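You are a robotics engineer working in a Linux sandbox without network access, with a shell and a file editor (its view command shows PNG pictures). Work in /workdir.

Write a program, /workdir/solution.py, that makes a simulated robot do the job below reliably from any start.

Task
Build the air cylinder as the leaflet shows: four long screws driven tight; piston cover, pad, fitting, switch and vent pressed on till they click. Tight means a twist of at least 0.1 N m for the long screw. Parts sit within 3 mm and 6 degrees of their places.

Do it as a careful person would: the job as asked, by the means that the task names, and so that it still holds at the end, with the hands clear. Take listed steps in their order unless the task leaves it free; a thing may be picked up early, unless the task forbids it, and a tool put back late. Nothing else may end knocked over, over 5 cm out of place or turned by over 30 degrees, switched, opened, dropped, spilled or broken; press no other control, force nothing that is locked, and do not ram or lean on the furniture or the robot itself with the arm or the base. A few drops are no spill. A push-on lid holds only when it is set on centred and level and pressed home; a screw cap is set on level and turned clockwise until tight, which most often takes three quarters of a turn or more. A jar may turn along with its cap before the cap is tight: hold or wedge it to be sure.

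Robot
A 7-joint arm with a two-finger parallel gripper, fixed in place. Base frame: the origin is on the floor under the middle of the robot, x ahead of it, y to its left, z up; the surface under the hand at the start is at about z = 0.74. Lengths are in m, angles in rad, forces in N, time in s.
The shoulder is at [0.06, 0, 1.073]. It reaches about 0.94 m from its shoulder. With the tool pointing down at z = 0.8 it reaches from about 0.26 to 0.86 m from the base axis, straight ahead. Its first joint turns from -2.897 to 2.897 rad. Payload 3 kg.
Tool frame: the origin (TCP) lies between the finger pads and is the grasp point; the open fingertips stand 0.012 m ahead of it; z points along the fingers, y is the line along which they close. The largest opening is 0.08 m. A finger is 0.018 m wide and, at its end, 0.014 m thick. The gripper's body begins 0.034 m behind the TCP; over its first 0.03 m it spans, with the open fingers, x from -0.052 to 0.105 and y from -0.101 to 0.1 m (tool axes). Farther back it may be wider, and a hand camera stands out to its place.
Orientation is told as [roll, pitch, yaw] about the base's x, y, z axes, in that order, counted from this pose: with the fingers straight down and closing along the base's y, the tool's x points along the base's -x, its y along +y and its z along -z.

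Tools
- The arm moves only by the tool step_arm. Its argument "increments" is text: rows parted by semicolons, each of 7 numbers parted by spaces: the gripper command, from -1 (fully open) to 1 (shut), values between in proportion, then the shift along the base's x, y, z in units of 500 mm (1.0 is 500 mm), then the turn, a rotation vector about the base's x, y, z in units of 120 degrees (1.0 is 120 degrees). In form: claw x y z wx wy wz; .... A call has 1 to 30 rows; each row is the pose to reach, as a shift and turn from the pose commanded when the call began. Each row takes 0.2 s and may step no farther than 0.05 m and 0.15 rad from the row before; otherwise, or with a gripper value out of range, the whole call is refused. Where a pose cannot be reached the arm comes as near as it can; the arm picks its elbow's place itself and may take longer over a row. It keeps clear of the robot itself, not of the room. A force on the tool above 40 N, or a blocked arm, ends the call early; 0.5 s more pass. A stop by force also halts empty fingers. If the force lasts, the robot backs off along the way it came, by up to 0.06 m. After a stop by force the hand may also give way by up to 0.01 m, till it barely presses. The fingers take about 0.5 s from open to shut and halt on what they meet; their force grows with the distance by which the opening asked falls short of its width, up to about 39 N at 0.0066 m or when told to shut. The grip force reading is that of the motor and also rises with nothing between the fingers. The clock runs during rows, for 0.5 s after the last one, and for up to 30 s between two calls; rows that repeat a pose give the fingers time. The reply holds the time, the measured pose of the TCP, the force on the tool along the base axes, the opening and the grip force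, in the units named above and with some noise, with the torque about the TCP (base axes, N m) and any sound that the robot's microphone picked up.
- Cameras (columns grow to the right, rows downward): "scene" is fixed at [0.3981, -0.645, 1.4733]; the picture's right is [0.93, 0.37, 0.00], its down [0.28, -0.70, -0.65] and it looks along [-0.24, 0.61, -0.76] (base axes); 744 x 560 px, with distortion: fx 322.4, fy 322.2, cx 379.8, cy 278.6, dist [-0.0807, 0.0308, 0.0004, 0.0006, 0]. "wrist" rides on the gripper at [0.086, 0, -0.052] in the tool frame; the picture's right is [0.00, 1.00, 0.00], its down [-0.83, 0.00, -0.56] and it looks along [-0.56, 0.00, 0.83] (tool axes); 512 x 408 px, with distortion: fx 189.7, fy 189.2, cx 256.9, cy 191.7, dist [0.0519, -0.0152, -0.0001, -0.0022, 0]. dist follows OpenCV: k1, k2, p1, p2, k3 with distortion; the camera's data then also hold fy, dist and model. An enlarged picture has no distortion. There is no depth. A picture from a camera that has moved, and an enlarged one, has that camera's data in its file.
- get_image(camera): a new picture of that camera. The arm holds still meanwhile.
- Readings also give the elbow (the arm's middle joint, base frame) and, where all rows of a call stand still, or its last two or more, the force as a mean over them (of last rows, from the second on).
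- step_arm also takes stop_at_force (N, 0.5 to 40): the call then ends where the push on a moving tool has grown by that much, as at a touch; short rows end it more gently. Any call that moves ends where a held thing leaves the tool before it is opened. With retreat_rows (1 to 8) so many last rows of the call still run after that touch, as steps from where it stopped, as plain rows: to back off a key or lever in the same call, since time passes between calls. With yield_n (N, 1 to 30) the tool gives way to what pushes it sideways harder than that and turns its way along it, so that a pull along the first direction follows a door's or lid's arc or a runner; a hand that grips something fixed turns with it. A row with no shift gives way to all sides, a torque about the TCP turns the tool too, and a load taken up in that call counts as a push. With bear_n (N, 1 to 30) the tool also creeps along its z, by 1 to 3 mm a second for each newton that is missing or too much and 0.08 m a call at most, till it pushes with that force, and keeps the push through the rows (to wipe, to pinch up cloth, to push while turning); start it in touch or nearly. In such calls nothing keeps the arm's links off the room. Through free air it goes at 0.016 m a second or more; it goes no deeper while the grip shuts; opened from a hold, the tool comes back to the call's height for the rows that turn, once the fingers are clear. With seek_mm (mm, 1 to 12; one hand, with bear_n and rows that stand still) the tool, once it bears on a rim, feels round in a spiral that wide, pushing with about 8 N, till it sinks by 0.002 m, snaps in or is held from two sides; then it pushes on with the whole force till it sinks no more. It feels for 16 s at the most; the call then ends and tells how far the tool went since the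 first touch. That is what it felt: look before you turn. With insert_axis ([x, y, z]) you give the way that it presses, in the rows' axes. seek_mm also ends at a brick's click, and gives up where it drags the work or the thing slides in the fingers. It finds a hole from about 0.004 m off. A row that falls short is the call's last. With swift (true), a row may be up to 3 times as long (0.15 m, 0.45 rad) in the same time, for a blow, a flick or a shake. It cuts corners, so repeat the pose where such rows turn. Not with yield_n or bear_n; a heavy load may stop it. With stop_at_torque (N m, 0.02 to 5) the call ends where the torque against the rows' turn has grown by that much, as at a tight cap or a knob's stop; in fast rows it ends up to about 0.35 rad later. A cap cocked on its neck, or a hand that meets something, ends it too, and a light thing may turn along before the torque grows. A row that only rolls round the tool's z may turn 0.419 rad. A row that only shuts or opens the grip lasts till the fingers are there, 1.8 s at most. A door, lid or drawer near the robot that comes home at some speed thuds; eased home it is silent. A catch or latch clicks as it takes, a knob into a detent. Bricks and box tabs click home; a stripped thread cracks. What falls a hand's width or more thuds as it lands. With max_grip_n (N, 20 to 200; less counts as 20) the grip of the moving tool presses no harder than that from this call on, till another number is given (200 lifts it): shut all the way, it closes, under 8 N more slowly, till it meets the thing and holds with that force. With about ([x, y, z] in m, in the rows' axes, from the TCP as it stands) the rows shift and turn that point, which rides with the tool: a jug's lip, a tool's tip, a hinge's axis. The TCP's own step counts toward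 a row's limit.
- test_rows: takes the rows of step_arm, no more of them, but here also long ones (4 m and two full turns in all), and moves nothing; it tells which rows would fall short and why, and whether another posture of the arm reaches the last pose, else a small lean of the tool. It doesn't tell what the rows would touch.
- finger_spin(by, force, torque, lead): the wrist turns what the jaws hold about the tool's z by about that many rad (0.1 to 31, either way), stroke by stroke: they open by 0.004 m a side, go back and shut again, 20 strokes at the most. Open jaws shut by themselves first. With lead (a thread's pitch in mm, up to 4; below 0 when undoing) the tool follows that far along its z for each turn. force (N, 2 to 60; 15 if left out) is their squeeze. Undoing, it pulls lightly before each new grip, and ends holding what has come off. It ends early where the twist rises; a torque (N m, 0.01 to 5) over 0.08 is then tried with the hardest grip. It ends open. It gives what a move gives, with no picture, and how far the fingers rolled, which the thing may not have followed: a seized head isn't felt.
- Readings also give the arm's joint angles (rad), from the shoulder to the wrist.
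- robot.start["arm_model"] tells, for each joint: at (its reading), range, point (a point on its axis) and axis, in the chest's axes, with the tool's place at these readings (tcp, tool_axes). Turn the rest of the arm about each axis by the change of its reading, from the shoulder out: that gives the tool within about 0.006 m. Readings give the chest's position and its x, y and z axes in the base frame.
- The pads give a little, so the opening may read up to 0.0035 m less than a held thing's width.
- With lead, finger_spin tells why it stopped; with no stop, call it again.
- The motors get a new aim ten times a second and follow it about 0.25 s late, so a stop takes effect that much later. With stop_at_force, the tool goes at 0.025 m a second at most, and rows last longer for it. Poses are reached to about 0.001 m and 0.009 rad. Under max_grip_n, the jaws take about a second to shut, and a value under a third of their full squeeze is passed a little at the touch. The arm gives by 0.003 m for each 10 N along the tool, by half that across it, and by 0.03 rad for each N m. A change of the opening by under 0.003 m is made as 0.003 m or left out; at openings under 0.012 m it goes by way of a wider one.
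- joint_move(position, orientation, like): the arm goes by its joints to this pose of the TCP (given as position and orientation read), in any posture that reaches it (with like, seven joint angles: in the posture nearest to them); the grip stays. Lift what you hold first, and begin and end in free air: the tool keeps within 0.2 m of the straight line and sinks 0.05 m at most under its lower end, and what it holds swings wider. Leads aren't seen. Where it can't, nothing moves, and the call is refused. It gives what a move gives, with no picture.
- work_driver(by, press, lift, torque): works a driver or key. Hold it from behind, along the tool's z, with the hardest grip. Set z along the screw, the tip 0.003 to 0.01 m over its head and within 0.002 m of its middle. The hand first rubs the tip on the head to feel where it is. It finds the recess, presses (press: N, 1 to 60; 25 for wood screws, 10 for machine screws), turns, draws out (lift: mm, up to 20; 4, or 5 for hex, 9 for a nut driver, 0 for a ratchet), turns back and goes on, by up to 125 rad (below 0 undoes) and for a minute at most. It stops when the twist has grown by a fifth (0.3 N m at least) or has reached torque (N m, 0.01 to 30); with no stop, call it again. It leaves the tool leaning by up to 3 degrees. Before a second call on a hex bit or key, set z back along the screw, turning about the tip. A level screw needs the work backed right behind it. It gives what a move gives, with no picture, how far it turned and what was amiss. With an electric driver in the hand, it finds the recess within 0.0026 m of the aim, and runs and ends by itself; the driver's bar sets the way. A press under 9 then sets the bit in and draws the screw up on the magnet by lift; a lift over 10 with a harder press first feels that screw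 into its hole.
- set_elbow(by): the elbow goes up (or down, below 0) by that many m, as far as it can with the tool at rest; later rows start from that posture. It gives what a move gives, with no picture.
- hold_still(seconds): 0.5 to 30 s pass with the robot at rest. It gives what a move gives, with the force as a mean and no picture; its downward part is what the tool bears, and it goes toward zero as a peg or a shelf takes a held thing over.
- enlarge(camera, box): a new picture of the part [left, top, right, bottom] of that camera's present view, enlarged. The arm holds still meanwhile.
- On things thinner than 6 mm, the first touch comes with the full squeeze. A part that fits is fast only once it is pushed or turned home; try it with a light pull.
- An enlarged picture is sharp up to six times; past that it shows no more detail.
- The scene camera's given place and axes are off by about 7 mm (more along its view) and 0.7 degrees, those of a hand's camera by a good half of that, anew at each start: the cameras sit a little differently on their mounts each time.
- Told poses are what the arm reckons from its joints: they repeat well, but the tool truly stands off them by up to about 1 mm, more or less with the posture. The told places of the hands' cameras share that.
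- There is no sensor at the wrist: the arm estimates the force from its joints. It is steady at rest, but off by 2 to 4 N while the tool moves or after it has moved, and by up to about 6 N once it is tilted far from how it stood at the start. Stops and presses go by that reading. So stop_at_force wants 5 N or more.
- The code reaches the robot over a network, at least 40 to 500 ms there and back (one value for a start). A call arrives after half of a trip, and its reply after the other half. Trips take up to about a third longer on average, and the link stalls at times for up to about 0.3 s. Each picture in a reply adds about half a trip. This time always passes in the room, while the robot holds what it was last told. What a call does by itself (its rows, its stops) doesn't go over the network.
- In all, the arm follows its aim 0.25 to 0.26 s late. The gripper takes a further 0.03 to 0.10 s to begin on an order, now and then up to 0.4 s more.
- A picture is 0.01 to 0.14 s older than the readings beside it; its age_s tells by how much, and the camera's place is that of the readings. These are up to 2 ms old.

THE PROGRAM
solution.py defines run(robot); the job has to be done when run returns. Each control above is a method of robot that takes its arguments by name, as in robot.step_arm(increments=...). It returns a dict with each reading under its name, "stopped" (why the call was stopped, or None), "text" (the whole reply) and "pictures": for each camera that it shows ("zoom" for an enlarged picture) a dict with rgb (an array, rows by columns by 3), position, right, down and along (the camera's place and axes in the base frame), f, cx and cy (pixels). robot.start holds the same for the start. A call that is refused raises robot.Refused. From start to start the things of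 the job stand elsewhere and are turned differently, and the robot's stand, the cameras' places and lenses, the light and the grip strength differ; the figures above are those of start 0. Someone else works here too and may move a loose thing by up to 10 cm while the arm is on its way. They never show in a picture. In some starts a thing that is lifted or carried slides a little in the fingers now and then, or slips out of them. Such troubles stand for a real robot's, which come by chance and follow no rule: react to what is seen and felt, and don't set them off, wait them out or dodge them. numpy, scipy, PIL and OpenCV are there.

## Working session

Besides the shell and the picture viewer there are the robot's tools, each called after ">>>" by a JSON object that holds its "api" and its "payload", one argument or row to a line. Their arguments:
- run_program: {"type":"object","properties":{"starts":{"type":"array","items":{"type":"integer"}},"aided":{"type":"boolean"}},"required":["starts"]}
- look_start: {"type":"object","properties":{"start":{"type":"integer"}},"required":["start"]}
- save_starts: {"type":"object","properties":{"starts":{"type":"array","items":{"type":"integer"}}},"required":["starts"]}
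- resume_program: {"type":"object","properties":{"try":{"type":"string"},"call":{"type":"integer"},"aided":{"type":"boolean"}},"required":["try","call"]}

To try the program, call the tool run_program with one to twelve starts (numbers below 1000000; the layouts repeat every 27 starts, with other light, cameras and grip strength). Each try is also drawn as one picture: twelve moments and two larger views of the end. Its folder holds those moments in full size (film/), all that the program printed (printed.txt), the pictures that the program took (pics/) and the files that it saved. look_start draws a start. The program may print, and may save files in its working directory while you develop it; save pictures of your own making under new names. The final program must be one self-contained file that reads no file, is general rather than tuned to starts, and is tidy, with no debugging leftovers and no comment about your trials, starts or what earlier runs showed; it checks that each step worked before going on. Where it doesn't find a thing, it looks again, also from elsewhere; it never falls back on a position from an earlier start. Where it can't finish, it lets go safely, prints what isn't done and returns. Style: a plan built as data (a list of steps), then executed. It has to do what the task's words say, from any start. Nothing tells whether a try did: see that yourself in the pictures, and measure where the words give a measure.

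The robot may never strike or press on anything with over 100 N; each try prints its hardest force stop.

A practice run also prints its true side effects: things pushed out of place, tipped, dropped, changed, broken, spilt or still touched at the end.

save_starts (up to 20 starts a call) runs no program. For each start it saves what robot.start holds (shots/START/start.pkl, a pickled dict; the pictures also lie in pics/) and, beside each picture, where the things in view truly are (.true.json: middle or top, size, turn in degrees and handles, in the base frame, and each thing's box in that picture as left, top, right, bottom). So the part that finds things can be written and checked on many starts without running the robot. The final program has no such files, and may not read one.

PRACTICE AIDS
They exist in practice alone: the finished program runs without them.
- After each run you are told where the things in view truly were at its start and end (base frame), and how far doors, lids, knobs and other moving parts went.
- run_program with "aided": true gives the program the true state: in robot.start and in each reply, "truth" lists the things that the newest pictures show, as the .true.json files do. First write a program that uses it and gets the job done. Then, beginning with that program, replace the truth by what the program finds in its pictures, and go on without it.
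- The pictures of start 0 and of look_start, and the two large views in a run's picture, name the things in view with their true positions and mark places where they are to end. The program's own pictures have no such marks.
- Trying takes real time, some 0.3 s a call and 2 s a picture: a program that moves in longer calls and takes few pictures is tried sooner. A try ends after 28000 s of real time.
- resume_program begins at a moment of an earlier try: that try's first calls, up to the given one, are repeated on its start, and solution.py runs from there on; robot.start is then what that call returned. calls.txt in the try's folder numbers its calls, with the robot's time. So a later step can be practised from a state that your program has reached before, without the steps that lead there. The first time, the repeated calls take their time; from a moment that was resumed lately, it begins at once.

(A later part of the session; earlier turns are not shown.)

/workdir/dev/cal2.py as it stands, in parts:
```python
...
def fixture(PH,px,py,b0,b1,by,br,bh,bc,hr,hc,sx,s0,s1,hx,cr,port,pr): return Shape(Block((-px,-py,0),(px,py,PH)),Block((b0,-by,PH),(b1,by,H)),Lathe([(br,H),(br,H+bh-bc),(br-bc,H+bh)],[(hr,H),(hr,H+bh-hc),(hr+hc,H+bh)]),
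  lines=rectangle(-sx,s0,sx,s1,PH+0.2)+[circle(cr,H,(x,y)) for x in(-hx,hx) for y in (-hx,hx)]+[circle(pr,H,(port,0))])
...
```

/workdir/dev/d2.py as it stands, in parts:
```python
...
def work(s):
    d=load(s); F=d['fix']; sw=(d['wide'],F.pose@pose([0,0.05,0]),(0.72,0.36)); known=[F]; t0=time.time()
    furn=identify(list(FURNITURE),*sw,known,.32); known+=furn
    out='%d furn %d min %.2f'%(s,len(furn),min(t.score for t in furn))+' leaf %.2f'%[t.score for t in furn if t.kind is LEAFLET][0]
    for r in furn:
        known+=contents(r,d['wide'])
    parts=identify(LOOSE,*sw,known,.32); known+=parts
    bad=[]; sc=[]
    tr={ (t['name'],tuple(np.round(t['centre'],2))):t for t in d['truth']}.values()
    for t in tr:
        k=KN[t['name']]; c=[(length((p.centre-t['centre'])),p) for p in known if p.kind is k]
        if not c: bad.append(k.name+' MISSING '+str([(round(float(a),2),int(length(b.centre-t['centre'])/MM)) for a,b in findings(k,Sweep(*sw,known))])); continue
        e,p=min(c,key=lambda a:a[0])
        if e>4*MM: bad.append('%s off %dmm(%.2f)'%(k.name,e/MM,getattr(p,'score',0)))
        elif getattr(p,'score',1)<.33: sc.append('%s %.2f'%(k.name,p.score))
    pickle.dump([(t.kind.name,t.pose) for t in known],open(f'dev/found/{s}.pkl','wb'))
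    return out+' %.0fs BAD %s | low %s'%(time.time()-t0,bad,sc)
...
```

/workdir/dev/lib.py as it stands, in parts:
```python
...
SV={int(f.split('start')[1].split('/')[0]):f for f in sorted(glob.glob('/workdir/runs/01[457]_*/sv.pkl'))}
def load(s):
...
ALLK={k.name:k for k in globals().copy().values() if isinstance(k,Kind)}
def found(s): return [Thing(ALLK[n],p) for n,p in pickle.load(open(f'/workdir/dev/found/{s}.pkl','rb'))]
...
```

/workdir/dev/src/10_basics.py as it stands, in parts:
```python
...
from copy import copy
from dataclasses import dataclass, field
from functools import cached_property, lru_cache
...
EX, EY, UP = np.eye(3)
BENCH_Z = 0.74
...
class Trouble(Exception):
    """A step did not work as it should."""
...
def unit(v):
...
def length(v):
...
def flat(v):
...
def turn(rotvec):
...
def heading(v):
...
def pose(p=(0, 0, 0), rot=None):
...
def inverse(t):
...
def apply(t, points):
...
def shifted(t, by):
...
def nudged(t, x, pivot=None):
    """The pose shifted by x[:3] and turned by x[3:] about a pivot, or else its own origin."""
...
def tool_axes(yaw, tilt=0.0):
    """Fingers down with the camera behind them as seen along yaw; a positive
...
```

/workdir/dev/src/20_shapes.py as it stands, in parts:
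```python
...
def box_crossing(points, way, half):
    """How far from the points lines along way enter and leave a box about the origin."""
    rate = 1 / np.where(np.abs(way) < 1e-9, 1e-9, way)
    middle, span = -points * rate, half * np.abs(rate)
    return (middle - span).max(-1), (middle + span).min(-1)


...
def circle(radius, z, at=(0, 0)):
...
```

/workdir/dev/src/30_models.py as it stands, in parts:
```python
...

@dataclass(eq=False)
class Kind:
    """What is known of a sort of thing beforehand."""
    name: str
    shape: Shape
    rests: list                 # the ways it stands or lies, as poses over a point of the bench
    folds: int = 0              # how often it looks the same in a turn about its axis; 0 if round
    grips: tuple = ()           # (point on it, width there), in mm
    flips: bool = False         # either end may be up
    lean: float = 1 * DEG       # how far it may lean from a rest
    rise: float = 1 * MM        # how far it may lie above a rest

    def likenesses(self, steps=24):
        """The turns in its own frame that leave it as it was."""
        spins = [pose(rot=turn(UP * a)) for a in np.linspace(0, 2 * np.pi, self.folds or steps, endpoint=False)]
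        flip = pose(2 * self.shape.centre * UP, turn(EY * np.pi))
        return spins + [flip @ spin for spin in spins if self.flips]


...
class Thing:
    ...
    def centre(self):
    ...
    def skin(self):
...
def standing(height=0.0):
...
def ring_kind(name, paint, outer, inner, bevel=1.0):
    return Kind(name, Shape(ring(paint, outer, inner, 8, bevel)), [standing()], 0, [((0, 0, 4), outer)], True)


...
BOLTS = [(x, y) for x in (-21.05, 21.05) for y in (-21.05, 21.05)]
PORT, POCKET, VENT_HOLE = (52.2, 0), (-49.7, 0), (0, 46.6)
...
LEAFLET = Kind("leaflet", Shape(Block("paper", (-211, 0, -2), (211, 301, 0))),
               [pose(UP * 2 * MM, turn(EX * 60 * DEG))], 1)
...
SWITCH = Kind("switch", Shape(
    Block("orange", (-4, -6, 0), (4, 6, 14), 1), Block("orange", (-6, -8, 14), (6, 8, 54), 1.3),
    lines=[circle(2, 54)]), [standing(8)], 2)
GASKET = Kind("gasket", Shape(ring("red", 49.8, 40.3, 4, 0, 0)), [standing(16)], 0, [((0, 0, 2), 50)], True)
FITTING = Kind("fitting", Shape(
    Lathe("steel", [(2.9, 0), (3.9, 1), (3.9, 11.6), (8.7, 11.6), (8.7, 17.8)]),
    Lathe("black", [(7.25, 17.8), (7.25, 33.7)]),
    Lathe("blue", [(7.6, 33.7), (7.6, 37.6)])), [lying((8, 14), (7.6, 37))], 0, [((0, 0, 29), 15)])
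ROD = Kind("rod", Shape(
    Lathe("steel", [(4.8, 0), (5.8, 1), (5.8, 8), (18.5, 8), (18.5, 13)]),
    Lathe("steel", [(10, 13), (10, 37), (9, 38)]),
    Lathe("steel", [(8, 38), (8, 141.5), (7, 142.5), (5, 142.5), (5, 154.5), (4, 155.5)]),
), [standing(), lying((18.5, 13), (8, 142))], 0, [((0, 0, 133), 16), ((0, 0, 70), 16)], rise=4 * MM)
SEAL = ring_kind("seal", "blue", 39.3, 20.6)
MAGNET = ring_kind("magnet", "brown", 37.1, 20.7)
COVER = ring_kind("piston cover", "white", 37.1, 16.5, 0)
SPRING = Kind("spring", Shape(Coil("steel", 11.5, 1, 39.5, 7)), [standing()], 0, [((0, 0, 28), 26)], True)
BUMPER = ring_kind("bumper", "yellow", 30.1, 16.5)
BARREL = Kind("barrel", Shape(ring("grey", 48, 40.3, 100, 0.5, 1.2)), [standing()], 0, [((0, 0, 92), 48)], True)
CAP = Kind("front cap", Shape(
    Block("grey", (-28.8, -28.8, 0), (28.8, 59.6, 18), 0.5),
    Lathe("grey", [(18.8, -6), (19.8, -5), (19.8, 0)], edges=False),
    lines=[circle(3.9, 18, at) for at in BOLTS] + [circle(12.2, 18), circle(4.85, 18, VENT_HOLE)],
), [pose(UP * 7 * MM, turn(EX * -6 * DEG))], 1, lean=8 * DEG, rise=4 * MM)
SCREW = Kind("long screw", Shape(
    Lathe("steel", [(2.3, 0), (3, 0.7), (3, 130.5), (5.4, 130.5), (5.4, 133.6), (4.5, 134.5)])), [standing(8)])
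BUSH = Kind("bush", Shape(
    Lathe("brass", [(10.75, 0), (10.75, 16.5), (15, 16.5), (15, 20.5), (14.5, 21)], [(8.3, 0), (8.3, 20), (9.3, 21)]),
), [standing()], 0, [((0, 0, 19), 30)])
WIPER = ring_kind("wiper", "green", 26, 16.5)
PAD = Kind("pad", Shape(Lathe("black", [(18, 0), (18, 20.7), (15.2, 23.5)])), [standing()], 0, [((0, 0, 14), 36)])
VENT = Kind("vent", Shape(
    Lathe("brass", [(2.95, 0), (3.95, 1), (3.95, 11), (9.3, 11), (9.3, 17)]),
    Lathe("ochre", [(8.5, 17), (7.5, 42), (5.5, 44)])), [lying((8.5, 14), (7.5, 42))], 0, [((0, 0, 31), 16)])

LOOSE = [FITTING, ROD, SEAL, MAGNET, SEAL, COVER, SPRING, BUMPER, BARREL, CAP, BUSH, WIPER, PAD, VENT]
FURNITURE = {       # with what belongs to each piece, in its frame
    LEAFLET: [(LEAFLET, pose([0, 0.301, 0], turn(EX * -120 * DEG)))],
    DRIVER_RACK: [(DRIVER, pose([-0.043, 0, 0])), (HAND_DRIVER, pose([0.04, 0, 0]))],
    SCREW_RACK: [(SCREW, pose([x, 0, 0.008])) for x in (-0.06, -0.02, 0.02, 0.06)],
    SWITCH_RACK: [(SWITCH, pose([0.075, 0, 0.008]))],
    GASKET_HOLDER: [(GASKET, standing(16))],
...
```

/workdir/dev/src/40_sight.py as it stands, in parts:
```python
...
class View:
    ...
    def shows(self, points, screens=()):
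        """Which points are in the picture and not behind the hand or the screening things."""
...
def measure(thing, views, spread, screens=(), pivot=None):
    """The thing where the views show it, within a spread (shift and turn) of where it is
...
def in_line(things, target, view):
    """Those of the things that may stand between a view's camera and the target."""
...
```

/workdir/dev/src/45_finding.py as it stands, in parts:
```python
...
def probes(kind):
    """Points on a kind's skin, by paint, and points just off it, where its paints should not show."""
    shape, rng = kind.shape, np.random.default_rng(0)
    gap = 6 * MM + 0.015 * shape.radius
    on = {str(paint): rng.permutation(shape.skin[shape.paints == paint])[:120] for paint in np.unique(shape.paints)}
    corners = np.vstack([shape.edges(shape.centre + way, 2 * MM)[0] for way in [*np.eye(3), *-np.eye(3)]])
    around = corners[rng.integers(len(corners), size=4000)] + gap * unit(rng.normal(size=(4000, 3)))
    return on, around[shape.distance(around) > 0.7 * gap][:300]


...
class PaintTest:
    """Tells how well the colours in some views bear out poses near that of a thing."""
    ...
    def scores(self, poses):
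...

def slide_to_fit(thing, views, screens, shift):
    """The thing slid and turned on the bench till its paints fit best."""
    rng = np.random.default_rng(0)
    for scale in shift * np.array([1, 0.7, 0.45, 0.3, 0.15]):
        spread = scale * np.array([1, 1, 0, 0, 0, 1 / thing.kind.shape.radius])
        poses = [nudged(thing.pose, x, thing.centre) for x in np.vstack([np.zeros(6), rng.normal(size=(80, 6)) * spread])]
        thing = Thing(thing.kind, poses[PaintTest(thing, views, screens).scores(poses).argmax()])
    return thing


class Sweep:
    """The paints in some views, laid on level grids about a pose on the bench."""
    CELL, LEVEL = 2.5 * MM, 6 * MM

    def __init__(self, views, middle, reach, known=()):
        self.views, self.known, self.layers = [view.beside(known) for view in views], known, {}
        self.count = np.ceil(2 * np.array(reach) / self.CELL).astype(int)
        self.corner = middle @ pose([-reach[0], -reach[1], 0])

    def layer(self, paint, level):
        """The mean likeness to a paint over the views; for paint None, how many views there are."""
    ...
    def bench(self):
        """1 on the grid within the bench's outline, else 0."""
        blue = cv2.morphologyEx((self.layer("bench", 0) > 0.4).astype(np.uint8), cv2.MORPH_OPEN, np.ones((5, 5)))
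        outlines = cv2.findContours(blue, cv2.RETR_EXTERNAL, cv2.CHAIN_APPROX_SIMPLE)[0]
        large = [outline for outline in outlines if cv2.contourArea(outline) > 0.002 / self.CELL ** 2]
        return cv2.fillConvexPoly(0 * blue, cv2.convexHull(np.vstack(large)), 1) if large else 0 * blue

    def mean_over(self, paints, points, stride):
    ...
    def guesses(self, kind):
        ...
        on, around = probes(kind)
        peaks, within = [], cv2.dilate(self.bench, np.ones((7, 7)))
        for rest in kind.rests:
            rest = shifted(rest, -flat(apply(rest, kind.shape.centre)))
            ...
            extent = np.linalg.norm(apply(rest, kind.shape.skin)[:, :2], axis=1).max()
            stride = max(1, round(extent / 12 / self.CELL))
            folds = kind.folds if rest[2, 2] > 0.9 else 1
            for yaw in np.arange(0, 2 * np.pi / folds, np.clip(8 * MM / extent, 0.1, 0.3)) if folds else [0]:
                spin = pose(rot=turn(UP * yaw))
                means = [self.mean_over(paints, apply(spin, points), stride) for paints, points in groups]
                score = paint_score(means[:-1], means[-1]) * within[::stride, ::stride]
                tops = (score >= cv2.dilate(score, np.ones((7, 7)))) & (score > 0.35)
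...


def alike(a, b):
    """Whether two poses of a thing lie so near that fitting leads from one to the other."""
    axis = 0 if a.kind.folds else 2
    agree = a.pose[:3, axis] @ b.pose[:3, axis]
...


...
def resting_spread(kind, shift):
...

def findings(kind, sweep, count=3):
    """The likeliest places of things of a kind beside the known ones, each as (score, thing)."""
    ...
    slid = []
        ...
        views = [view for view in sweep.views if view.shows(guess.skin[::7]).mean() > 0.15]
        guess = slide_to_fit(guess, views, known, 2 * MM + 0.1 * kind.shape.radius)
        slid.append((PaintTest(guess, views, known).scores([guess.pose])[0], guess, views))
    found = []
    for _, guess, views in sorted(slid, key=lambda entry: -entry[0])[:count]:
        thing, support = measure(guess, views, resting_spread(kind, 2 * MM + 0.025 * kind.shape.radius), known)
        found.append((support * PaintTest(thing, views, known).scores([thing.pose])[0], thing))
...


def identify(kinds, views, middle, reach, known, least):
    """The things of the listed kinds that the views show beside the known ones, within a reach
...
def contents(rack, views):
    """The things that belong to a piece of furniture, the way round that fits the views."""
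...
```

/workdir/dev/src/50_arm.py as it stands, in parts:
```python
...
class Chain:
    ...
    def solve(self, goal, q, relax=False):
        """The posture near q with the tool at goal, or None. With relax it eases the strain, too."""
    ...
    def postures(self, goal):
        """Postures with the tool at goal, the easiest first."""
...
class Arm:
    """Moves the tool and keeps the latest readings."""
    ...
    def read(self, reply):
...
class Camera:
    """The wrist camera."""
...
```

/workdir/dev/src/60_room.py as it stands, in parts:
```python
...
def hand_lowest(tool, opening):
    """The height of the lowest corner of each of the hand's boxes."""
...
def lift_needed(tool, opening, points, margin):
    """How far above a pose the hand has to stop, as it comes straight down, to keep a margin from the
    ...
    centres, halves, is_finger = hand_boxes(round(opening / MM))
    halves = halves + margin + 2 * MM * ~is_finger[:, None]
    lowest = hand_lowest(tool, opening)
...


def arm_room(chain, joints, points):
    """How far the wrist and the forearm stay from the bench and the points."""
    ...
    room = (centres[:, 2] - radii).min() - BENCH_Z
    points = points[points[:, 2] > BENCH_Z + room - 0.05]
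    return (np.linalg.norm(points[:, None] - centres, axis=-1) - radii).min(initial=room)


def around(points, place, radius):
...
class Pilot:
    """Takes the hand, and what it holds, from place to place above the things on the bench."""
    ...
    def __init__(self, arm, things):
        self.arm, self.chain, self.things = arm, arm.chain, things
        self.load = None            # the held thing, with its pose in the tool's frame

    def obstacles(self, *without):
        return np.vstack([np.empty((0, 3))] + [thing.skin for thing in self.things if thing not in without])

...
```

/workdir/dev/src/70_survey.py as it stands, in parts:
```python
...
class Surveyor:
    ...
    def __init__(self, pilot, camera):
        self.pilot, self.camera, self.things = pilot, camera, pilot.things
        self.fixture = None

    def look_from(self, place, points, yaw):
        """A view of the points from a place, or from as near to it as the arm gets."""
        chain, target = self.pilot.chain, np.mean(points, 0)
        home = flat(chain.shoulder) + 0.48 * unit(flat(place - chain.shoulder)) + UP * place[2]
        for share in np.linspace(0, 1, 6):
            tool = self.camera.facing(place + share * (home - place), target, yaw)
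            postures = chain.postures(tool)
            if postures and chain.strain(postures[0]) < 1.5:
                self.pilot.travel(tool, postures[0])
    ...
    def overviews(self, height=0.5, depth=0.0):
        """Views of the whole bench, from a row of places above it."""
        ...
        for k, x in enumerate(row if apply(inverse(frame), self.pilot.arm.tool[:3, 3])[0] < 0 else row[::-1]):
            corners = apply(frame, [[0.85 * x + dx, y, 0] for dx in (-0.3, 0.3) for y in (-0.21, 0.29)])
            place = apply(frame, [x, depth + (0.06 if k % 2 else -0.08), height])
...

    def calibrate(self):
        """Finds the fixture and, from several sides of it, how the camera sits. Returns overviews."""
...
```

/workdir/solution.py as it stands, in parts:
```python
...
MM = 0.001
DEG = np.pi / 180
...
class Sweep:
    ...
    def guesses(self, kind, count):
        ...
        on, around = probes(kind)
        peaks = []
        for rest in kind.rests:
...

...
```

View /workdir/dev/show.png

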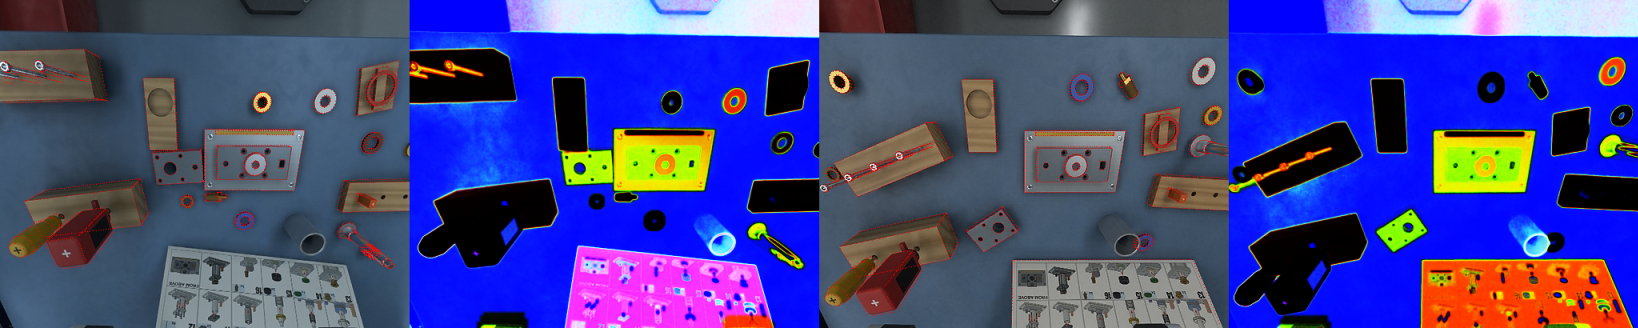

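```bash
cd /workdir; python3 - <<'E'
p='dev/d2.py'; s=open(p).read()
s=s.replace("""' leaf %.2f'%[t.score for t in furn if t.kind is LEAFLET][0]""","""str([(round(float(t.score),2),np.round((inverse(F.pose)@t.pose)[:2,3]/MM).tolist(),round(heading((inverse(F.pose)@t.pose)[:3,0])/DEG)) for t in furn if t.kind is LEAFLET])""")
open(p,'w').write(s)
E
OMP_NUM_THREADS=1 OPENBLAS_NUM_THREADS=1 python3 dev/d2.py
```

```text
0 furn 6 min 0.39[(0.39, [-597.0, 191.0], 90)] 21s BAD [] | low []
1 furn 6 min 0.41[(0.41, [-17.0, 205.0], 0)] 21s BAD [] | low []
2 furn 6 min 0.57[(0.61, [-122.0, 214.0], -10)] 21s BAD [] | low []
3 furn 6 min 0.57[(0.71, [67.0, 224.0], 0)] 24s BAD ['rod MISSING [(0.15, 515), (0.11, 894), (0.1, 570)]'] | low ['fitting 0.32']
4 furn 6 min 0.34[(0.34, [-597.0, 123.0], 90)] 21s BAD [] | low []
5 furn 6 min 0.50[(0.54, [-92.0, 186.0], -1)] 20s BAD [] | low []
6 furn 5 min 0.57[] 22s BAD [] | low []
7 furn 6 min 0.47[(0.53, [-128.0, 192.0], -1)] 25s BAD ['fitting MISSING [(0.27, 1), (0.07, 400), (0.06, 370)]'] | low []
8 furn 6 min 0.32[(0.32, [600.0, 33.0], -90)] 19s BAD [] | low []
9 furn 6 min 0.51[(0.59, [-54.0, 209.0], -4)] 23s BAD ['fitting MISSING [(0.29, 1), (0.29, 1), (0.29, 1)]'] | low []
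10 furn 6 min 0.48[(0.59, [-110.0, 186.0], -6)] 19s BAD [] | low []
11 furn 6 min 0.37[(0.37, [-595.0, 136.0], 90)] 22s BAD ['rod MISSING [(0.2, 424), (0.15, 1090), (0.15, 404)]'] | low []
12 furn 6 min 0.44[(0.44, [-63.0, 216.0], 0)] 19s BAD [] | low []
13 furn 6 min 0.55[(0.59, [-31.0, 176.0], -3)] 17s BAD [] | low ['fitting 0.32']
14 furn 6 min 0.42[(0.42, [-4.0, 199.0], -6)] 19s BAD [] | low []
17 furn 6 min 0.41[(0.41, [-596.0, 141.0], 90)] 20s BAD [] | low []
20 furn 6 min 0.56[(0.68, [-7.0, 217.0], -2)] 18s BAD [] | low []
22 furn 6 min 0.49[(0.55, [-119.0, 196.0], 1)] 26s BAD ['rod MISSING [(0.29, 1), (0.2, 3), (0.12, 399)]', 'fitting MISSING [(0.3, 1), (0.22, 0), (0.08, 681)]'] | low ['spring 0.33']
24 furn 6 min 0.45[(0.45, [-22.0, 217.0], 7)] 20s BAD [] | low []
26 furn 6 min 0.37[(0.37, [597.0, 141.0], -90)] 20s BAD [] | low []
```

```bash
cd /workdir; python3 - <<'E'
p='dev/src/45_finding.py'; s=open(p).read()
a=s.index('def slide_to_fit'); b=s.index('class Sweep')
s=s[:a]+'''def slide_to_fit(thing, views, screens):
    """The thing slid and turned on the bench till its paints fit best."""
    rng, radius = np.random.default_rng(0), thing.kind.shape.radius
    scale = 2 * MM + 0.12 * radius
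    while scale > 0.7 * MM:
        moves = rng.normal(size=(120, 6)) * scale * np.array([1, 1, 0, 0, 0, 1 / radius])
        poses = [thing.pose] + [nudged(thing.pose, move, thing.centre) for move in moves]
        thing = Thing(thing.kind, poses[PaintTest(thing, views, screens).scores(poses).argmax()])
        scale *= 0.65
    return thing


'''+s[b:]
s=s.replace("slide_to_fit(guess, views, known, 2 * MM + 0.1 * kind.shape.radius)","slide_to_fit(guess, views, known)")
s=s.replace("resting_spread(kind, 2 * MM + 0.025 * kind.shape.radius)","resting_spread(kind, 2.5 * MM)")
s=s.replace('''        slid.append((PaintTest(guess, views, known).scores([guess.pose])[0], guess, views))
''','''        if sweep.on_bench(guess.centre):
            slid.append((PaintTest(guess, views, known).scores([guess.pose])[0], guess, views))
''')
s=s.replace('''        """1 on the grid within the bench's outline, else 0."""
''','''        """1 on the grid within the bench's outline and a little beyond, else 0."""
''')
s=s.replace('''        return cv2.fillConvexPoly(0 * blue, cv2.convexHull(np.vstack(large)), 1) if large else 0 * blue
''','''        within = cv2.fillConvexPoly(0 * blue, cv2.convexHull(np.vstack(large)), 1) if large else 0 * blue
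        return cv2.dilate(within, np.ones((7, 7)))

    def on_bench(self, point):
        column, row = np.clip(apply(inverse(self.corner), point)[:2] / self.CELL, 0, self.count - 1).astype(int)
        return self.bench[row, column] > 0
''')
s=s.replace("peaks, within = [], cv2.dilate(self.bench, np.ones((7, 7)))","peaks = []")
s=s.replace('''            stride = max(1, round(extent / 12 / self.CELL))
''','''            stride = max(1, round(extent / 12 / self.CELL))
            margin = 1 + 2 * int(max(0, extent - 0.1) / self.CELL)
            within = cv2.erode(self.bench, np.ones((margin, margin)))[::stride, ::stride]
''')
s=s.replace("* within[::stride, ::stride]","* within")
open(p,'w').write(s)
p='dev/src/70_survey.py'; s=open(p).read()
s=s.replace("for y in (-0.21, 0.29)","for y in (-0.22, 0.36)")
open(p,'w').write(s)
E
OMP_NUM_THREADS=1 OPENBLAS_NUM_THREADS=1 python3 dev/d2.py
```

```text
0 furn 6 min 0.38[(0.38, [8.0, 200.0], -4)] 25s BAD [] | low []
1 furn 6 min 0.36[(0.36, [-52.0, 206.0], -1)] 24s BAD [] | low []
2 furn 6 min 0.51[(0.51, [-121.0, 214.0], -9)] 23s BAD ['spring off 4mm(0.37)'] | low []
3 furn 6 min 0.57[(0.71, [67.0, 224.0], 0)] 26s BAD ['rod MISSING [(0.14, 515), (0.1, 569), (0.03, 431)]'] | low ['fitting 0.32']
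4 furn 6 min 0.53[(0.54, [29.0, 208.0], 3)] 23s BAD [] | low []
5 furn 6 min 0.48[(0.48, [-92.0, 187.0], 0)] 21s BAD [] | low []
6 furn 6 min 0.33[(0.33, [6.0, 228.0], 1)] 23s BAD [] | low []
7 furn 6 min 0.41[(0.41, [-123.0, 192.0], -1)] 26s BAD ['fitting MISSING [(0.27, 1), (0.09, 549), (0.05, 385)]'] | low []
8 furn 5 min 0.50[] 22s BAD [] | low []
9 furn 6 min 0.43[(0.43, [-2.0, 205.0], -4)] 24s BAD ['fitting MISSING [(0.29, 1), (0.29, 1), (0.28, 1)]'] | low []
10 furn 6 min 0.36[(0.36, [-109.0, 184.0], -4)] 21s BAD [] | low []
11 furn 6 min 0.56[(0.56, [37.0, 231.0], 3)] 25s BAD ['rod MISSING [(0.15, 1088), (0.08, 92), (0.06, 234)]'] | low []
12 furn 5 min 0.55[] 22s BAD [] | low []
13 furn 6 min 0.55[(0.55, [-31.0, 176.0], -3)] 19s BAD [] | low ['fitting 0.32']
14 furn 6 min 0.35[(0.35, [-10.0, 200.0], -5)] 23s BAD ['rod MISSING [(0.31, 3), (0.19, 370), (0.03, 397)]'] | low []
17 furn 6 min 0.41[(0.41, [-36.0, 209.0], -6)] 22s BAD [] | low []
20 furn 6 min 0.50[(0.5, [45.0, 215.0], -3)] 20s BAD [] | low []
22 furn 5 min 0.49[] 31s BAD ['rod MISSING [(0.29, 1), (0.2, 3), (0.12, 392)]', 'fitting MISSING [(0.3, 1), (0.3, 1), (0.12, 276)]'] | low []
24 furn 6 min 0.52[(0.56, [-78.0, 211.0], 6)] 21s BAD [] | low []
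26 furn 6 min 0.36[(0.36, [28.0, 221.0], 5)] 26s BAD [] | low []
```

```bash
cd /workdir; python3 - <<'E'
p='dev/src/45_finding.py'; s=open(p).read()
s=s.replace("    gap = 6 * MM + 0.015 * shape.radius\n","    gap, count = 6 * MM + 0.015 * shape.radius, int(120 + 2e4 * shape.radius ** 2)\n")
s=s.replace("[shape.paints == paint])[:120]","[shape.paints == paint])[:count]").replace("0.7 * gap][:300]","0.7 * gap][:count + 150]")
open(p,'w').write(s)
E
OMP_NUM_THREADS=1 OPENBLAS_NUM_THREADS=1 python3 dev/d2.py
```

```text
0 furn 6 min 0.55[(0.66, [7.0, 203.0], -5)] 27s BAD [] | low []
1 furn 6 min 0.54[(0.6, [-73.0, 205.0], 0)] 26s BAD [] | low []
2 furn 6 min 0.59[(0.64, [-122.0, 214.0], -10)] 27s BAD [] | low []
3 furn 6 min 0.58[(0.72, [67.0, 224.0], 0)] 31s BAD ['rod MISSING [(0.15, 515), (0.11, 567), (0.07, 889)]'] | low ['fitting 0.32']
4 furn 6 min 0.54[(0.63, [29.0, 207.0], 3)] 26s BAD [] | low []
5 furn 6 min 0.51[(0.56, [-92.0, 186.0], 0)] 23s BAD [] | low []
6 furn 6 min 0.59[(0.67, [5.0, 230.0], 0)] 26s BAD [] | low []
7 furn 6 min 0.48[(0.55, [-128.0, 192.0], -1)] 29s BAD ['fitting MISSING [(0.27, 1), (0.07, 400), (0.07, 361)]'] | low ['barrel 0.33']
8 furn 6 min 0.52[(0.65, [-17.0, 213.0], -10)] 25s BAD [] | low []
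9 furn 6 min 0.51[(0.63, [-54.0, 209.0], -4)] 27s BAD ['fitting MISSING [(0.29, 1), (0.28, 1), (0.28, 1)]'] | low []
10 furn 6 min 0.50[(0.63, [-110.0, 187.0], -5)] 26s BAD [] | low []
11 furn 6 min 0.58[(0.66, [38.0, 230.0], 2)] 28s BAD ['rod MISSING [(0.23, 430), (0.15, 1091), (0.12, 332)]'] | low ['spring 0.32']
12 furn 6 min 0.57[(0.66, [-93.0, 216.0], -1)] 25s BAD [] | low []
13 furn 6 min 0.55[(0.62, [-31.0, 176.0], -3)] 26s BAD [] | low ['fitting 0.32']
14 furn 6 min 0.57[(0.64, [-61.0, 204.0], -6)] 30s BAD ['rod MISSING [(0.25, 9), (0.1, 517), (0.04, 318)]'] | low []
17 furn 6 min 0.58[(0.63, [-38.0, 211.0], -7)] 28s BAD [] | low []
20 furn 6 min 0.58[(0.73, [-7.0, 217.0], -2)] 25s BAD [] | low []
22 furn 6 min 0.50[(0.62, [-119.0, 197.0], 1)] 35s BAD ['rod MISSING [(0.31, 2), (0.21, 2), (0.13, 392)]', 'fitting MISSING [(0.3, 1), (0.3, 1), (0.08, 681)]'] | low []
24 furn 6 min 0.52[(0.71, [-78.0, 210.0], 7)] 26s BAD [] | low []
26 furn 6 min 0.56[(0.63, [27.0, 224.0], 4)] 28s BAD [] | low []
```

```bash
cd /workdir
python3 - <<'E'
p='dev/src/45_finding.py'; s=open(p).read()
s=s.replace('''

def alike(a, b):''','''
    def spots(self, kinds, count):
        """Where on the bench the paints of the kinds show most, apart from the known things."""
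        paints = {paint for kind in kinds for paint in probes(kind)[0]}
        showing = np.max([self.layer(paint, 1) for paint in paints], 0) * cv2.erode(self.bench, np.ones((15, 15)))
        showing = cv2.GaussianBlur(showing, (0, 0), 2.5)
        for _ in range(count):
            _, most, _, cell = cv2.minMaxLoc(showing)
            if most > 0.2:
                yield apply(self.corner, np.r_[cell, 0] * self.CELL)
            cv2.circle(showing, cell, int(0.07 / self.CELL), 0, -1)


def alike(a, b):''')
s=s.replace('''        thing, support = measure(guess, views, resting_spread(kind, 2.5 * MM), known)
        found.append((support * PaintTest(thing, views, known).scores([thing.pose])[0], thing))
''','''        found.append(verified(guess, views, resting_spread(kind, 2.5 * MM), known))
''')
s=s.replace('''def findings(''','''def verified(thing, views, spread, screens):
    """A thing measured in some views, as (score, thing): how well edges and paints bear it out."""
    thing, support = measure(thing, views, spread, screens)
    return support * PaintTest(thing, views, screens).scores([thing.pose])[0], thing


def findings(''')
open(p,'w').write(s)

p='dev/src/70_survey.py'; s=open(p).read()
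s=s.replace('''        self.fixture = None

''','''        self.fixture = None
        self.built = []             # the fixture and what has been put on it

    def loose(self):
        return [thing for thing in self.things if thing.kind.grips and thing not in self.built]

    def others(self, thing):
        return [other for other in self.things if other is not thing]

''',1)
s=s.rstrip()+'''

    def closer_views(self, spot, reach, height):
        """Two views of the bench about a spot, from its left and its right."""
        out = unit(flat(spot - self.pilot.chain.shoulder))
        frame = pose(flat(spot) + UP * BENCH_Z, turn(UP * heading(out)))
        corners = apply(frame, [[x, y, 0] for x in (-reach, reach) for y in (-reach, reach)])
        return [self.look_from(apply(frame, [0, side * 0.25 * height, height]), corners, heading(out))
                for side in (-1, 1)]

    def pick_out(self, kinds, views, middle, reach):
        """Adds the things of the listed kinds that the views show, with a closer look where
        they leave doubt. Returns the kinds that are still missing."""
        missing = list(kinds)

        def add(found):
            for thing in found:
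                missing.remove(thing.kind)
                self.things.append(thing)
                self.things.extend(contents(thing, views) if thing.kind in FURNITURE else [])

        add(identify(missing, views, middle, reach, self.things, 0.32))
        for spot in Sweep(views, middle, reach, self.things).spots(missing, 3 + len(missing)) if missing else []:
            add(identify(missing, self.closer_views(spot, 0.13, 0.34), pose(spot), (0.17, 0.17), self.things, 0.22))
            if not missing:
                break
        return missing

    def search_bench(self, kinds, views=None):
        """Searches the whole bench, from new places each time. Returns the kinds that are still missing."""
        for height, depth in [(0.5, 0.0), (0.44, 0.14), (0.44, -0.08)]:
            if kinds:
                views = views or self.overviews(height, depth)
                kinds = self.pick_out(kinds, views, self.fixture.pose @ pose([0, 0.05, 0]), (0.72, 0.36))
                views = None
        return kinds

    def search_near(self, kinds, spot):
        """Searches about a spot, and then everywhere. Returns the kinds that are still missing."""
        spot = flat(spot) + UP * BENCH_Z
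        return self.search_bench(self.pick_out(kinds, self.closer_views(spot, 0.2, 0.42), pose(spot), (0.25, 0.25)))

    def survey(self):
        views = self.calibrate()
        self.things.append(self.fixture)
        self.built.append(self.fixture)
        missing = self.search_bench(list(FURNITURE), views)
        if missing:
            raise Trouble(f"the {missing[0].name} is not to be seen")
        self.search_bench(LOOSE, views)

    def look_around(self, spot):
        """Looks down on a spot and brings the loose things there up to date. Returns the view,
        or None if things had been moved."""
        out = unit(flat(spot - self.pilot.chain.shoulder))
        corners = [flat(spot) + [x, y, BENCH_Z] for x in (-0.12, 0.12) for y in (-0.12, 0.12)]
        view = self.look_from(flat(spot) + UP * (BENCH_Z + 0.38), corners, heading(out))
        gone = []
        for thing in self.loose():
            screens = self.others(thing)
            upper = thing.skin[thing.skin[:, 2] > thing.centre[2]]
            if view.shows(upper, in_line(screens, thing, view)).mean() > 0.7:
                score, seen = verified(thing, [view], [2 * MM, 2 * MM, 0.3 * MM, 0.01, 0.01, 0.03], screens)
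                if score < 0.14:
                    gone.append(thing)
                elif length(seen.centre - thing.centre) > 2 * MM:
                    thing.pose = seen.pose
        for thing in gone:
            self.things.remove(thing)
        if gone:
            self.search_near([thing.kind for thing in gone], gone[0].centre)
        return None if gone else view

    def at_hand(self, kind):
        """The loose things of a kind; they are searched for if none is known."""
        if not any(thing.kind is kind for thing in self.loose()) and self.search_bench([kind]):
            raise Trouble(f"the {kind.name} is not to be seen")
        return [thing for thing in self.loose() if thing.kind is kind]

'''
open(p,'w').write(s)

p='dev/src/30_models.py'; s=open(p).read()
s=s.replace('''@dataclass(eq=False)
class Kind:''','''@dataclass(eq=False)
class Grip:
    """A way to hold a thing, in mm and degrees."""
    point: tuple                # midway between the fingers, in the thing's frame
    width: float
    depth: float = 9            # how far the fingertips go down past the point
    spins: tuple = ()           # turns of the hand about the thing's axis; any if it is round


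@dataclass(eq=False)
class Kind:''')
s=s.replace("    grips: tuple = ()           # (point on it, width there), in mm\n","    grips: tuple = ()\n")
s=s.replace("[((0, 0, 4), outer)]","[Grip((0, 0, 4), outer, 3)]")
s=s.replace("[standing(8)], 2)\nGASKET","[standing(8)], 2,\n    [Grip((0, 0, 44), 16, spins=(0, 180)), Grip((0, 0, 44), 12, spins=(90, 270))])\nGASKET")
s=s.replace("[((0, 0, 2), 50)]","[Grip((0, 0, 3), 50, 3.5)]")
s=s.replace("0, [((0, 0, 29), 15)])","0, [Grip((0, 0, 29), 15)], lean=3 * DEG)")
s=s.replace("[((0, 0, 133), 16), ((0, 0, 70), 16)], rise=4 * MM)","\n    [Grip((0, 0, 131), 16), Grip((0, 0, 95), 16), Grip((0, 0, 70), 16)], rise=4 * MM)").replace("0, \n","0,\n")
s=s.replace("[((0, 0, 28), 26)]","[Grip((0, 0, 30), 25)]")
s=s.replace("[((0, 0, 92), 48)]","[Grip((0, 0, 96), 48, 7)]")
s=s.replace("1, lean=8 * DEG, rise=4 * MM)","1,\n    [Grip((0, y, 14), 57.6, 5, (90, 270)) for y in (16, 34, -2)], lean=8 * DEG, rise=4 * MM)")
s=s.replace("(4.5, 134.5)])), [standing(8)])","(4.5, 134.5)])),\n    [standing(8)], 0, [Grip((0, 0, 119), 6)])")
s=s.replace("[((0, 0, 19), 30)]","[Grip((0, 0, 19), 30, 5)]")
s=s.replace("[((0, 0, 14), 36)]","[Grip((0, 0, 14), 36)]")
s=s.replace("0, [((0, 0, 31), 16)])","0,\n    [Grip((0, 0, 31), 16)], lean=3 * DEG)")
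open(p,'w').write(s)
E
cat > dev/src/80_grasp.py <<'E'

# ---------------------------------------------------------------- planning a grasp

RELEASE_GAP = 3.5 * MM
CLEARANCES = [(14 * MM, 7 * MM, 0.0), (6 * MM, 6 * MM, 0.6), (3 * MM, 4 * MM, 1.5), (1 * MM, 3 * MM, 3.5)]


@dataclass
class Stance:
    """A pose of the tool that the arm can take, and how much there is against it."""
    tool: np.ndarray
    joints: np.ndarray
    cost: float
    opening: float
    fall: float = 0.0           # how far above its goal the held thing has to be let go


@dataclass
class Transfer:
    """A way to take a thing and to set it down."""
    thing: Thing
    grip: Grip
    hold: np.ndarray            # the thing's pose in the tool's frame
    pick: Stance
    place: Stance

    @property
    def goal(self):
        return shifted(self.place.tool, -UP * self.place.fall) @ self.hold


def grasps(thing):
    """All ways to put the fingers round a thing from above: (grip, tilt, pose of the thing, pose of the tool).
    A round thing's pose is spun so that the hold doesn't depend on the side it is taken from."""
    upright = abs(thing.pose[2, 2]) > 0.7
    level = 0 if upright or thing.kind.folds else heading(thing.pose[2, :3])
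    for grip in thing.kind.grips:
        point = apply(thing.pose, np.array(grip.point) * MM)
        for spin in np.array(grip.spins or range(0, 360, 15 if upright else 180)) * DEG + level:
            spun = thing.pose if grip.spins else thing.pose @ pose(rot=turn(UP * spin))
            for tilt in np.arange(-180, 180, 10) * DEG:
                rot = thing.pose[:3, :3] @ tool_axes(spin, tilt)
                if rot[2, 2] < -np.cos(43 * DEG) and abs(rot[2, 1]) < 0.4:
                    tool = pose(point - 3 * MM * rot[:, 2], rot)
                    tips = tool[2, 3] + 12 * MM * rot[2, 2] - 9 * MM * abs(rot[2, 0])
                    yield grip, tilt, spun, shifted(tool, UP * (point[2] - grip.depth * MM - tips))


class Planner:
    """Chooses grasps with which the hand keeps clear of everything, where it takes a thing and where it sets it."""

    def __init__(self, pilot):
        self.pilot, self.chain = pilot, pilot.chain

    def stance(self, tool, cost, opening, points, rise, fall=0.0):
        """The stance at a pose, from which the tool can also go straight up by rise; None if there is none."""
        for joints in self.chain.postures(tool):
            room = arm_room(self.chain, joints, points)
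            higher = self.chain.solve(shifted(tool, UP * rise), joints)
            if room > 12 * MM and higher is not None and np.abs(higher - joints).max() < 1.2:
                strain = max(self.chain.strain(joints), self.chain.strain(higher))
                return Stance(tool, joints, cost + 1.5 * strain + max(0.0, 2 - room / 0.02), opening, fall)
        return None

    def best_stance(self, tools, opening, points, most_fall, rise):
        """The best stance among some poses for a hand that may stop short of them by most_fall."""
        options = []
        for tool in tools:
            near = around(points, tool[:3, 3], 0.24)
            falls = [(lift_needed(tool, opening, near, margin), cost) for margin, _, cost in CLEARANCES]
            options += sorted([(cost + fall / 0.03, fall, shifted(tool, UP * fall)) for fall, cost in falls
                               if fall <= most_fall], key=lambda option: option[0])[:1]
        best = None
        for cost, fall, tool in sorted(options, key=lambda option: option[0]):
            if best and best.cost < cost + 0.25:
                break
            stance = self.stance(tool, cost, opening, points, rise, fall)
            best = stance if stance and (not best or stance.cost < best.cost) else best
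        return best

    def picks(self, thing, points):
        """The clear grasps of a thing, the roomiest first: (cost, grip, tilt, hold, tool, opening)."""
        near, options = around(points, thing.centre, 0.22 + thing.kind.shape.radius), []
        for grip, tilt, spun, tool in grasps(thing):
            spare = (grip.depth - 2) * MM
            if lift_needed(tool, grip.width * MM + 2 * CLEARANCES[-1][1], thing.skin, 0.3 * MM) > spare:
                continue
            for margin, gap, cost in CLEARANCES:
                opening = grip.width * MM + 2 * gap
                lift = max(lift_needed(tool, opening, near, margin), lift_needed(tool, opening, thing.skin, 0.3 * MM))
                if lift <= spare:
                    cost += 0.3 * thing.kind.grips.index(grip) + 2 * (1 + tool[2, 2]) + lift / 0.01
                    tool = shifted(tool, UP * lift)
                    options.append((cost, grip, tilt, inverse(tool) @ spun, tool, opening))
                    break
        return sorted(options, key=lambda option: option[0])

    def transfer(self, thing, goals, most_fall, without=()):
        """The best way to bring a thing to one of some poses, as if the things without weren't there; or None."""
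        points = self.pilot.obstacles(thing, *without)
        places, best = {}, None
        for cost, grip, tilt, hold, tool, opening in self.picks(thing, points):
            key = (grip, tilt, *np.round(hold[:3, 3] / (2 * MM)), *np.round(hold[:3, 0] * bool(grip.spins)))
            if key not in places:
                tools = [place for place in np.array(goals) @ inverse(hold) if place[2, 2] < 0.1]
                places[key] = hold, self.best_stance(tools, grip.width * MM + 2 * RELEASE_GAP, points, most_fall, 0.12)
            like, place = places[key]
            if place and (not best or cost + place.cost + 0.25 < best.pick.cost + best.place.cost):
                pick = self.stance(tool, cost, opening, points, 0.12)
                if pick and (not best or pick.cost + place.cost < best.pick.cost + best.place.cost):
                    best = Transfer(thing, grip, hold, pick, replace(place, tool=place.tool @ like @ inverse(hold)))
        return best

E
sed -i 's/^from dataclasses import dataclass, field/from dataclasses import dataclass, field, replace/' dev/src/10_basics.py
cat > dev/p1.py <<'E'
from lib import *
from multiprocessing import Pool
def at(z,xy=(0,0)): return pose(np.r_[xy,z]*MM)
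SEATS=[(GASKET,at(34),4),(FITTING,at(22.4,PORT),0),(SWITCH,at(20,POCKET),0),(ROD,at(36),0),(SEAL,at(49),120),(MAGNET,at(57),120),(SEAL,at(65),120),(COVER,at(74),120),(SPRING,at(82),120),(BUMPER,at(122),120),(BARREL,at(38),25),(CAP,at(138),4)]+[(SCREW,at(34,b),20) for b in BOLTS]+[(BUSH,at(139.5),10),(WIPER,at(160.5),10),(PAD,at(178.5),0),(VENT,at(145,VENT_HOLE),0)]
TT=pickle.load(open('dev/found/true.pkl','rb'))
def work(s):
    d=pickle.load(open(SV[s],'rb'))
    class R: start=d['start']
    things=[t for t in found(s) if t.kind not in LOOSE and t.kind is not GASKET]+[Thing(ALLK[n],p) for n,p in TT[s]]
    F=things[0]; pl=Planner(Pilot(Arm(R()),things)); built=[F]; out=[]; t0=time.time()
    for k,seat,fall in SEATS:
        goals=[F.pose@seat@l for l in k.likenesses()]
        c=[t for t in things if t.kind is k and t not in built]
        tr=[x for x in [pl.transfer(t,goals,fall*MM) for t in c[:2]] if x]
        if tr:
            x=min(tr,key=lambda x:x.pick.cost+x.place.cost); t=x.thing
            tilt=lambda T:round(np.arctan2(T[2,0],-T[2,2])/DEG)
            if len(sys.argv)>1 or x.pick.cost>3 or x.place.cost>5.5: out.append('%s %.1f/%.1f t%d/%d f%d'%(k.name[-6:],x.pick.cost,x.place.cost,tilt(x.pick.tool),tilt(x.place.tool),x.place.fall/MM))
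        else: t=c[0]; out.append('**%s NONE(%d picks)'%(k.name,len(pl.picks(t,pl.pilot.obstacles(t)))))
        t.pose=F.pose@seat; built.append(t)
    return '%d %.0fs '%(s,time.time()-t0)+'; '.join(out)
if __name__=='__main__':
    cv2.setNumThreads(1)
    with Pool(2) as p:
        for o in p.imap(work,list(map(int,sys.argv[1:])) or sorted(SV)): print(o,flush=True)
E
export OMP_NUM_THREADS=1 OPENBLAS_NUM_THREADS=1; timeout 550 python3 dev/p1.py 4 22
```

```text
4 272s gasket 0.6/1.6 t0/0 f3; **fitting NONE(11 picks); switch 0.0/0.0 t10/10 f0; rod 0.0/0.1 t0/0 f0; seal 0.8/3.6 t30/30 f106; magnet 0.1/3.4 t10/10 f102; **seal NONE(0 picks);  cover 0.0/2.9 t0/0 f86; spring 0.2/2.3 t0/0 f50; bumper 0.2/1.6 t0/0 f30; barrel 0.1/1.4 t20/20 f23; nt cap 1.4/0.0 t27/20 f0;  screw 0.6/1.2 t-1/0 f17;  screw 0.0/1.2 t-1/0 f17;  screw 0.0/1.2 t0/0 f17;  screw 0.0/1.2 t0/0 f17; bush 0.6/0.9 t0/0 f8; wiper 4.8/0.9 t30/30 f5; pad 0.1/0.8 t-10/-10 f0; vent 0.6/3.6 t-2/90 f0
22 235s gasket 0.7/1.6 t0/0 f3; **fitting NONE(0 picks); switch 0.0/0.0 t0/0 f0; rod 2.7/0.2 t-5/90 f0; seal 0.0/3.7 t0/0 f111; magnet 4.2/3.4 t-20/-20 f100; seal 0.0/3.3 t0/0 f95;  cover 0.2/2.9 t0/0 f86; spring 0.2/2.2 t10/10 f49; bumper 0.6/1.6 t0/0 f30; barrel 0.1/1.6 t-10/-10 f24; nt cap 2.6/0.1 t37/30 f2;  screw 0.0/1.2 t0/0 f17;  screw 0.0/1.2 t0/0 f17;  screw 0.1/1.2 t0/0 f17;  screw 0.0/1.2 t0/0 f17; bush 0.7/1.8 t10/10 f5; wiper 0.0/0.9 t0/0 f4; pad 6.3/0.6 t40/40 f0; **vent NONE(0 picks)
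```

```bash
cd /workdir; python3 - <<'E'
p='dev/src/60_room.py'; s=open(p).read()
a=s.index('    halves = halves + margin + 2 * MM'); b=s.index('def arm_room')
s=s[:a]+'''    lift = max(0.0, (BENCH_Z + np.where(is_finger, 1, 5) * MM - hand_lowest(tool, opening)).max() - 1e-6)
    halves = halves + margin + 2 * MM * ~is_finger[:, None]
    middles, spans = apply(tool, centres), halves @ np.abs(tool[:3, :3].T)
    x, y, z = points[points[:, 2] > (middles - spans)[:, 2].min()].T
    box, point = np.nonzero((z > (middles - spans)[:, 2:]) & (np.abs(x - middles[:, :1]) < spans[:, :1])
                            & (np.abs(y - middles[:, 1:2]) < spans[:, 1:2]))
    local = (np.stack([x[point], y[point], z[point]], 1) - middles[box]) @ tool[:3, :3]
    enter, leave = box_crossing(local, -tool[2, :3], halves[box])
    return leave[leave > enter].max(initial=lift)


def tops(points, cell=3 * MM):
    """Of the points that stand one above the other, the highest."""
    points = points[np.argsort(-points[:, 2])]
    return points[np.unique(np.round(points[:, :2] / cell) @ [1, 10000], return_index=True)[1]]


'''+s[b:]
s=s.replace("        return np.vstack([np.empty((0, 3))] + [thing.skin for thing in self.things if thing not in without])","        return tops(np.vstack([np.empty((0, 3))] + [thing.skin for thing in self.things if thing not in without]))")
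s=s.replace('''    points = points[points[:, 2] > BENCH_Z + room - 0.05]
    return (np.linalg.norm(points[:, None] - centres, axis=-1) - radii).min(initial=room)''','''    gaps = points[points[:, 2] > BENCH_Z + room - 0.05, None] - centres
    gaps[..., 2] = np.minimum(gaps[..., 2], 0)
    return (np.linalg.norm(gaps, axis=-1) - radii).min(initial=room)''')
open(p,'w').write(s)
p='dev/src/20_shapes.py'; s=open(p).read()
s=s.replace('''    return (middle - span).max(-1), (middle + span).min(-1)''','''    enter, leave = (middle - span).T, (middle + span).T
    return np.maximum(np.maximum(enter[0], enter[1]), enter[2]), np.minimum(np.minimum(leave[0], leave[1]), leave[2])''')
open(p,'w').write(s)
p='dev/src/80_grasp.py'; s=open(p).read()
s=s.replace('''near, options = around(points, thing.centre, 0.22 + thing.kind.shape.radius), []''','''near, own, options = around(points, thing.centre, 0.2 + thing.kind.shape.radius), tops(thing.skin), []''')
s=s.replace("thing.skin, 0.3 * MM","own, 0.3 * MM")
s=s.replace('''        options = []
        for tool in tools:
            near = around(points, tool[:3, 3], 0.24)
''','''        options = []
        for tool in tools:
            near = around(points, tool[:3, 3], 0.2)
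''')
s=s.replace('''            if key not in places:
''','''            if best and cost + 0.25 > best.pick.cost + best.place.cost:
                break
            if key not in places:
''')
open(p,'w').write(s)
E
cat > dev/t.py <<'E'
import p1,cProfile,pstats,sys
sys.argv=['a','4']
pr=cProfile.Profile(); pr.enable(); print(p1.work(4)[:20]); pr.disable()
pstats.Stats(pr).sort_stats('cumtime').print_stats(14)
E
export OMP_NUM_THREADS=1 OPENBLAS_NUM_THREADS=1; timeout 550 python3 dev/t.py | cut -c1-150 | grep -v '^$'
```

```text
4 20s gasket 0.6/1.6
         10963199 function calls (10963191 primitive calls) in 19.814 seconds
   Ordered by: cumulative time
   List reduced from 250 to 14 due to restriction <14>
   ncalls  tottime  percall  cumtime  percall filename:lineno(function)
        1    0.004    0.004   19.816   19.816 /workdir/dev/p1.py:6(work)
       24    0.029    0.001   19.322    0.805 /workdir/dev/src/80_grasp.py:98(transfer)
      205    0.048    0.000   13.848    0.068 /workdir/dev/src/80_grasp.py:65(best_stance)
      570    0.011    0.000   10.875    0.019 /workdir/dev/src/80_grasp.py:55(stance)
     1269    1.053    0.001   10.288    0.008 /workdir/dev/src/50_arm.py:42(solve)
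      570    0.027    0.000    9.777    0.017 /workdir/dev/src/50_arm.py:63(postures)
    44714    3.820    0.000    6.691    0.000 /workdir/dev/src/60_room.py:18(lift_needed)
       26    0.045    0.002    4.688    0.180 /workdir/dev/src/80_grasp.py:81(picks)
    28413    1.679    0.000    3.285    0.000 /workdir/dev/src/50_arm.py:18(forward)
    27144    0.706    0.000    2.760    0.000 /workdir/dev/src/10_basics.py:53(rotvec_of)
   241647    0.145    0.000    1.698    0.000 /workdir/dev/src/10_basics.py:44(turn)
   241647    1.507    0.000    1.507    0.000 {Rodrigues}
     4431    0.561    0.000    1.351    0.000 /workdir/dev/src/60_room.py:48(around)
```

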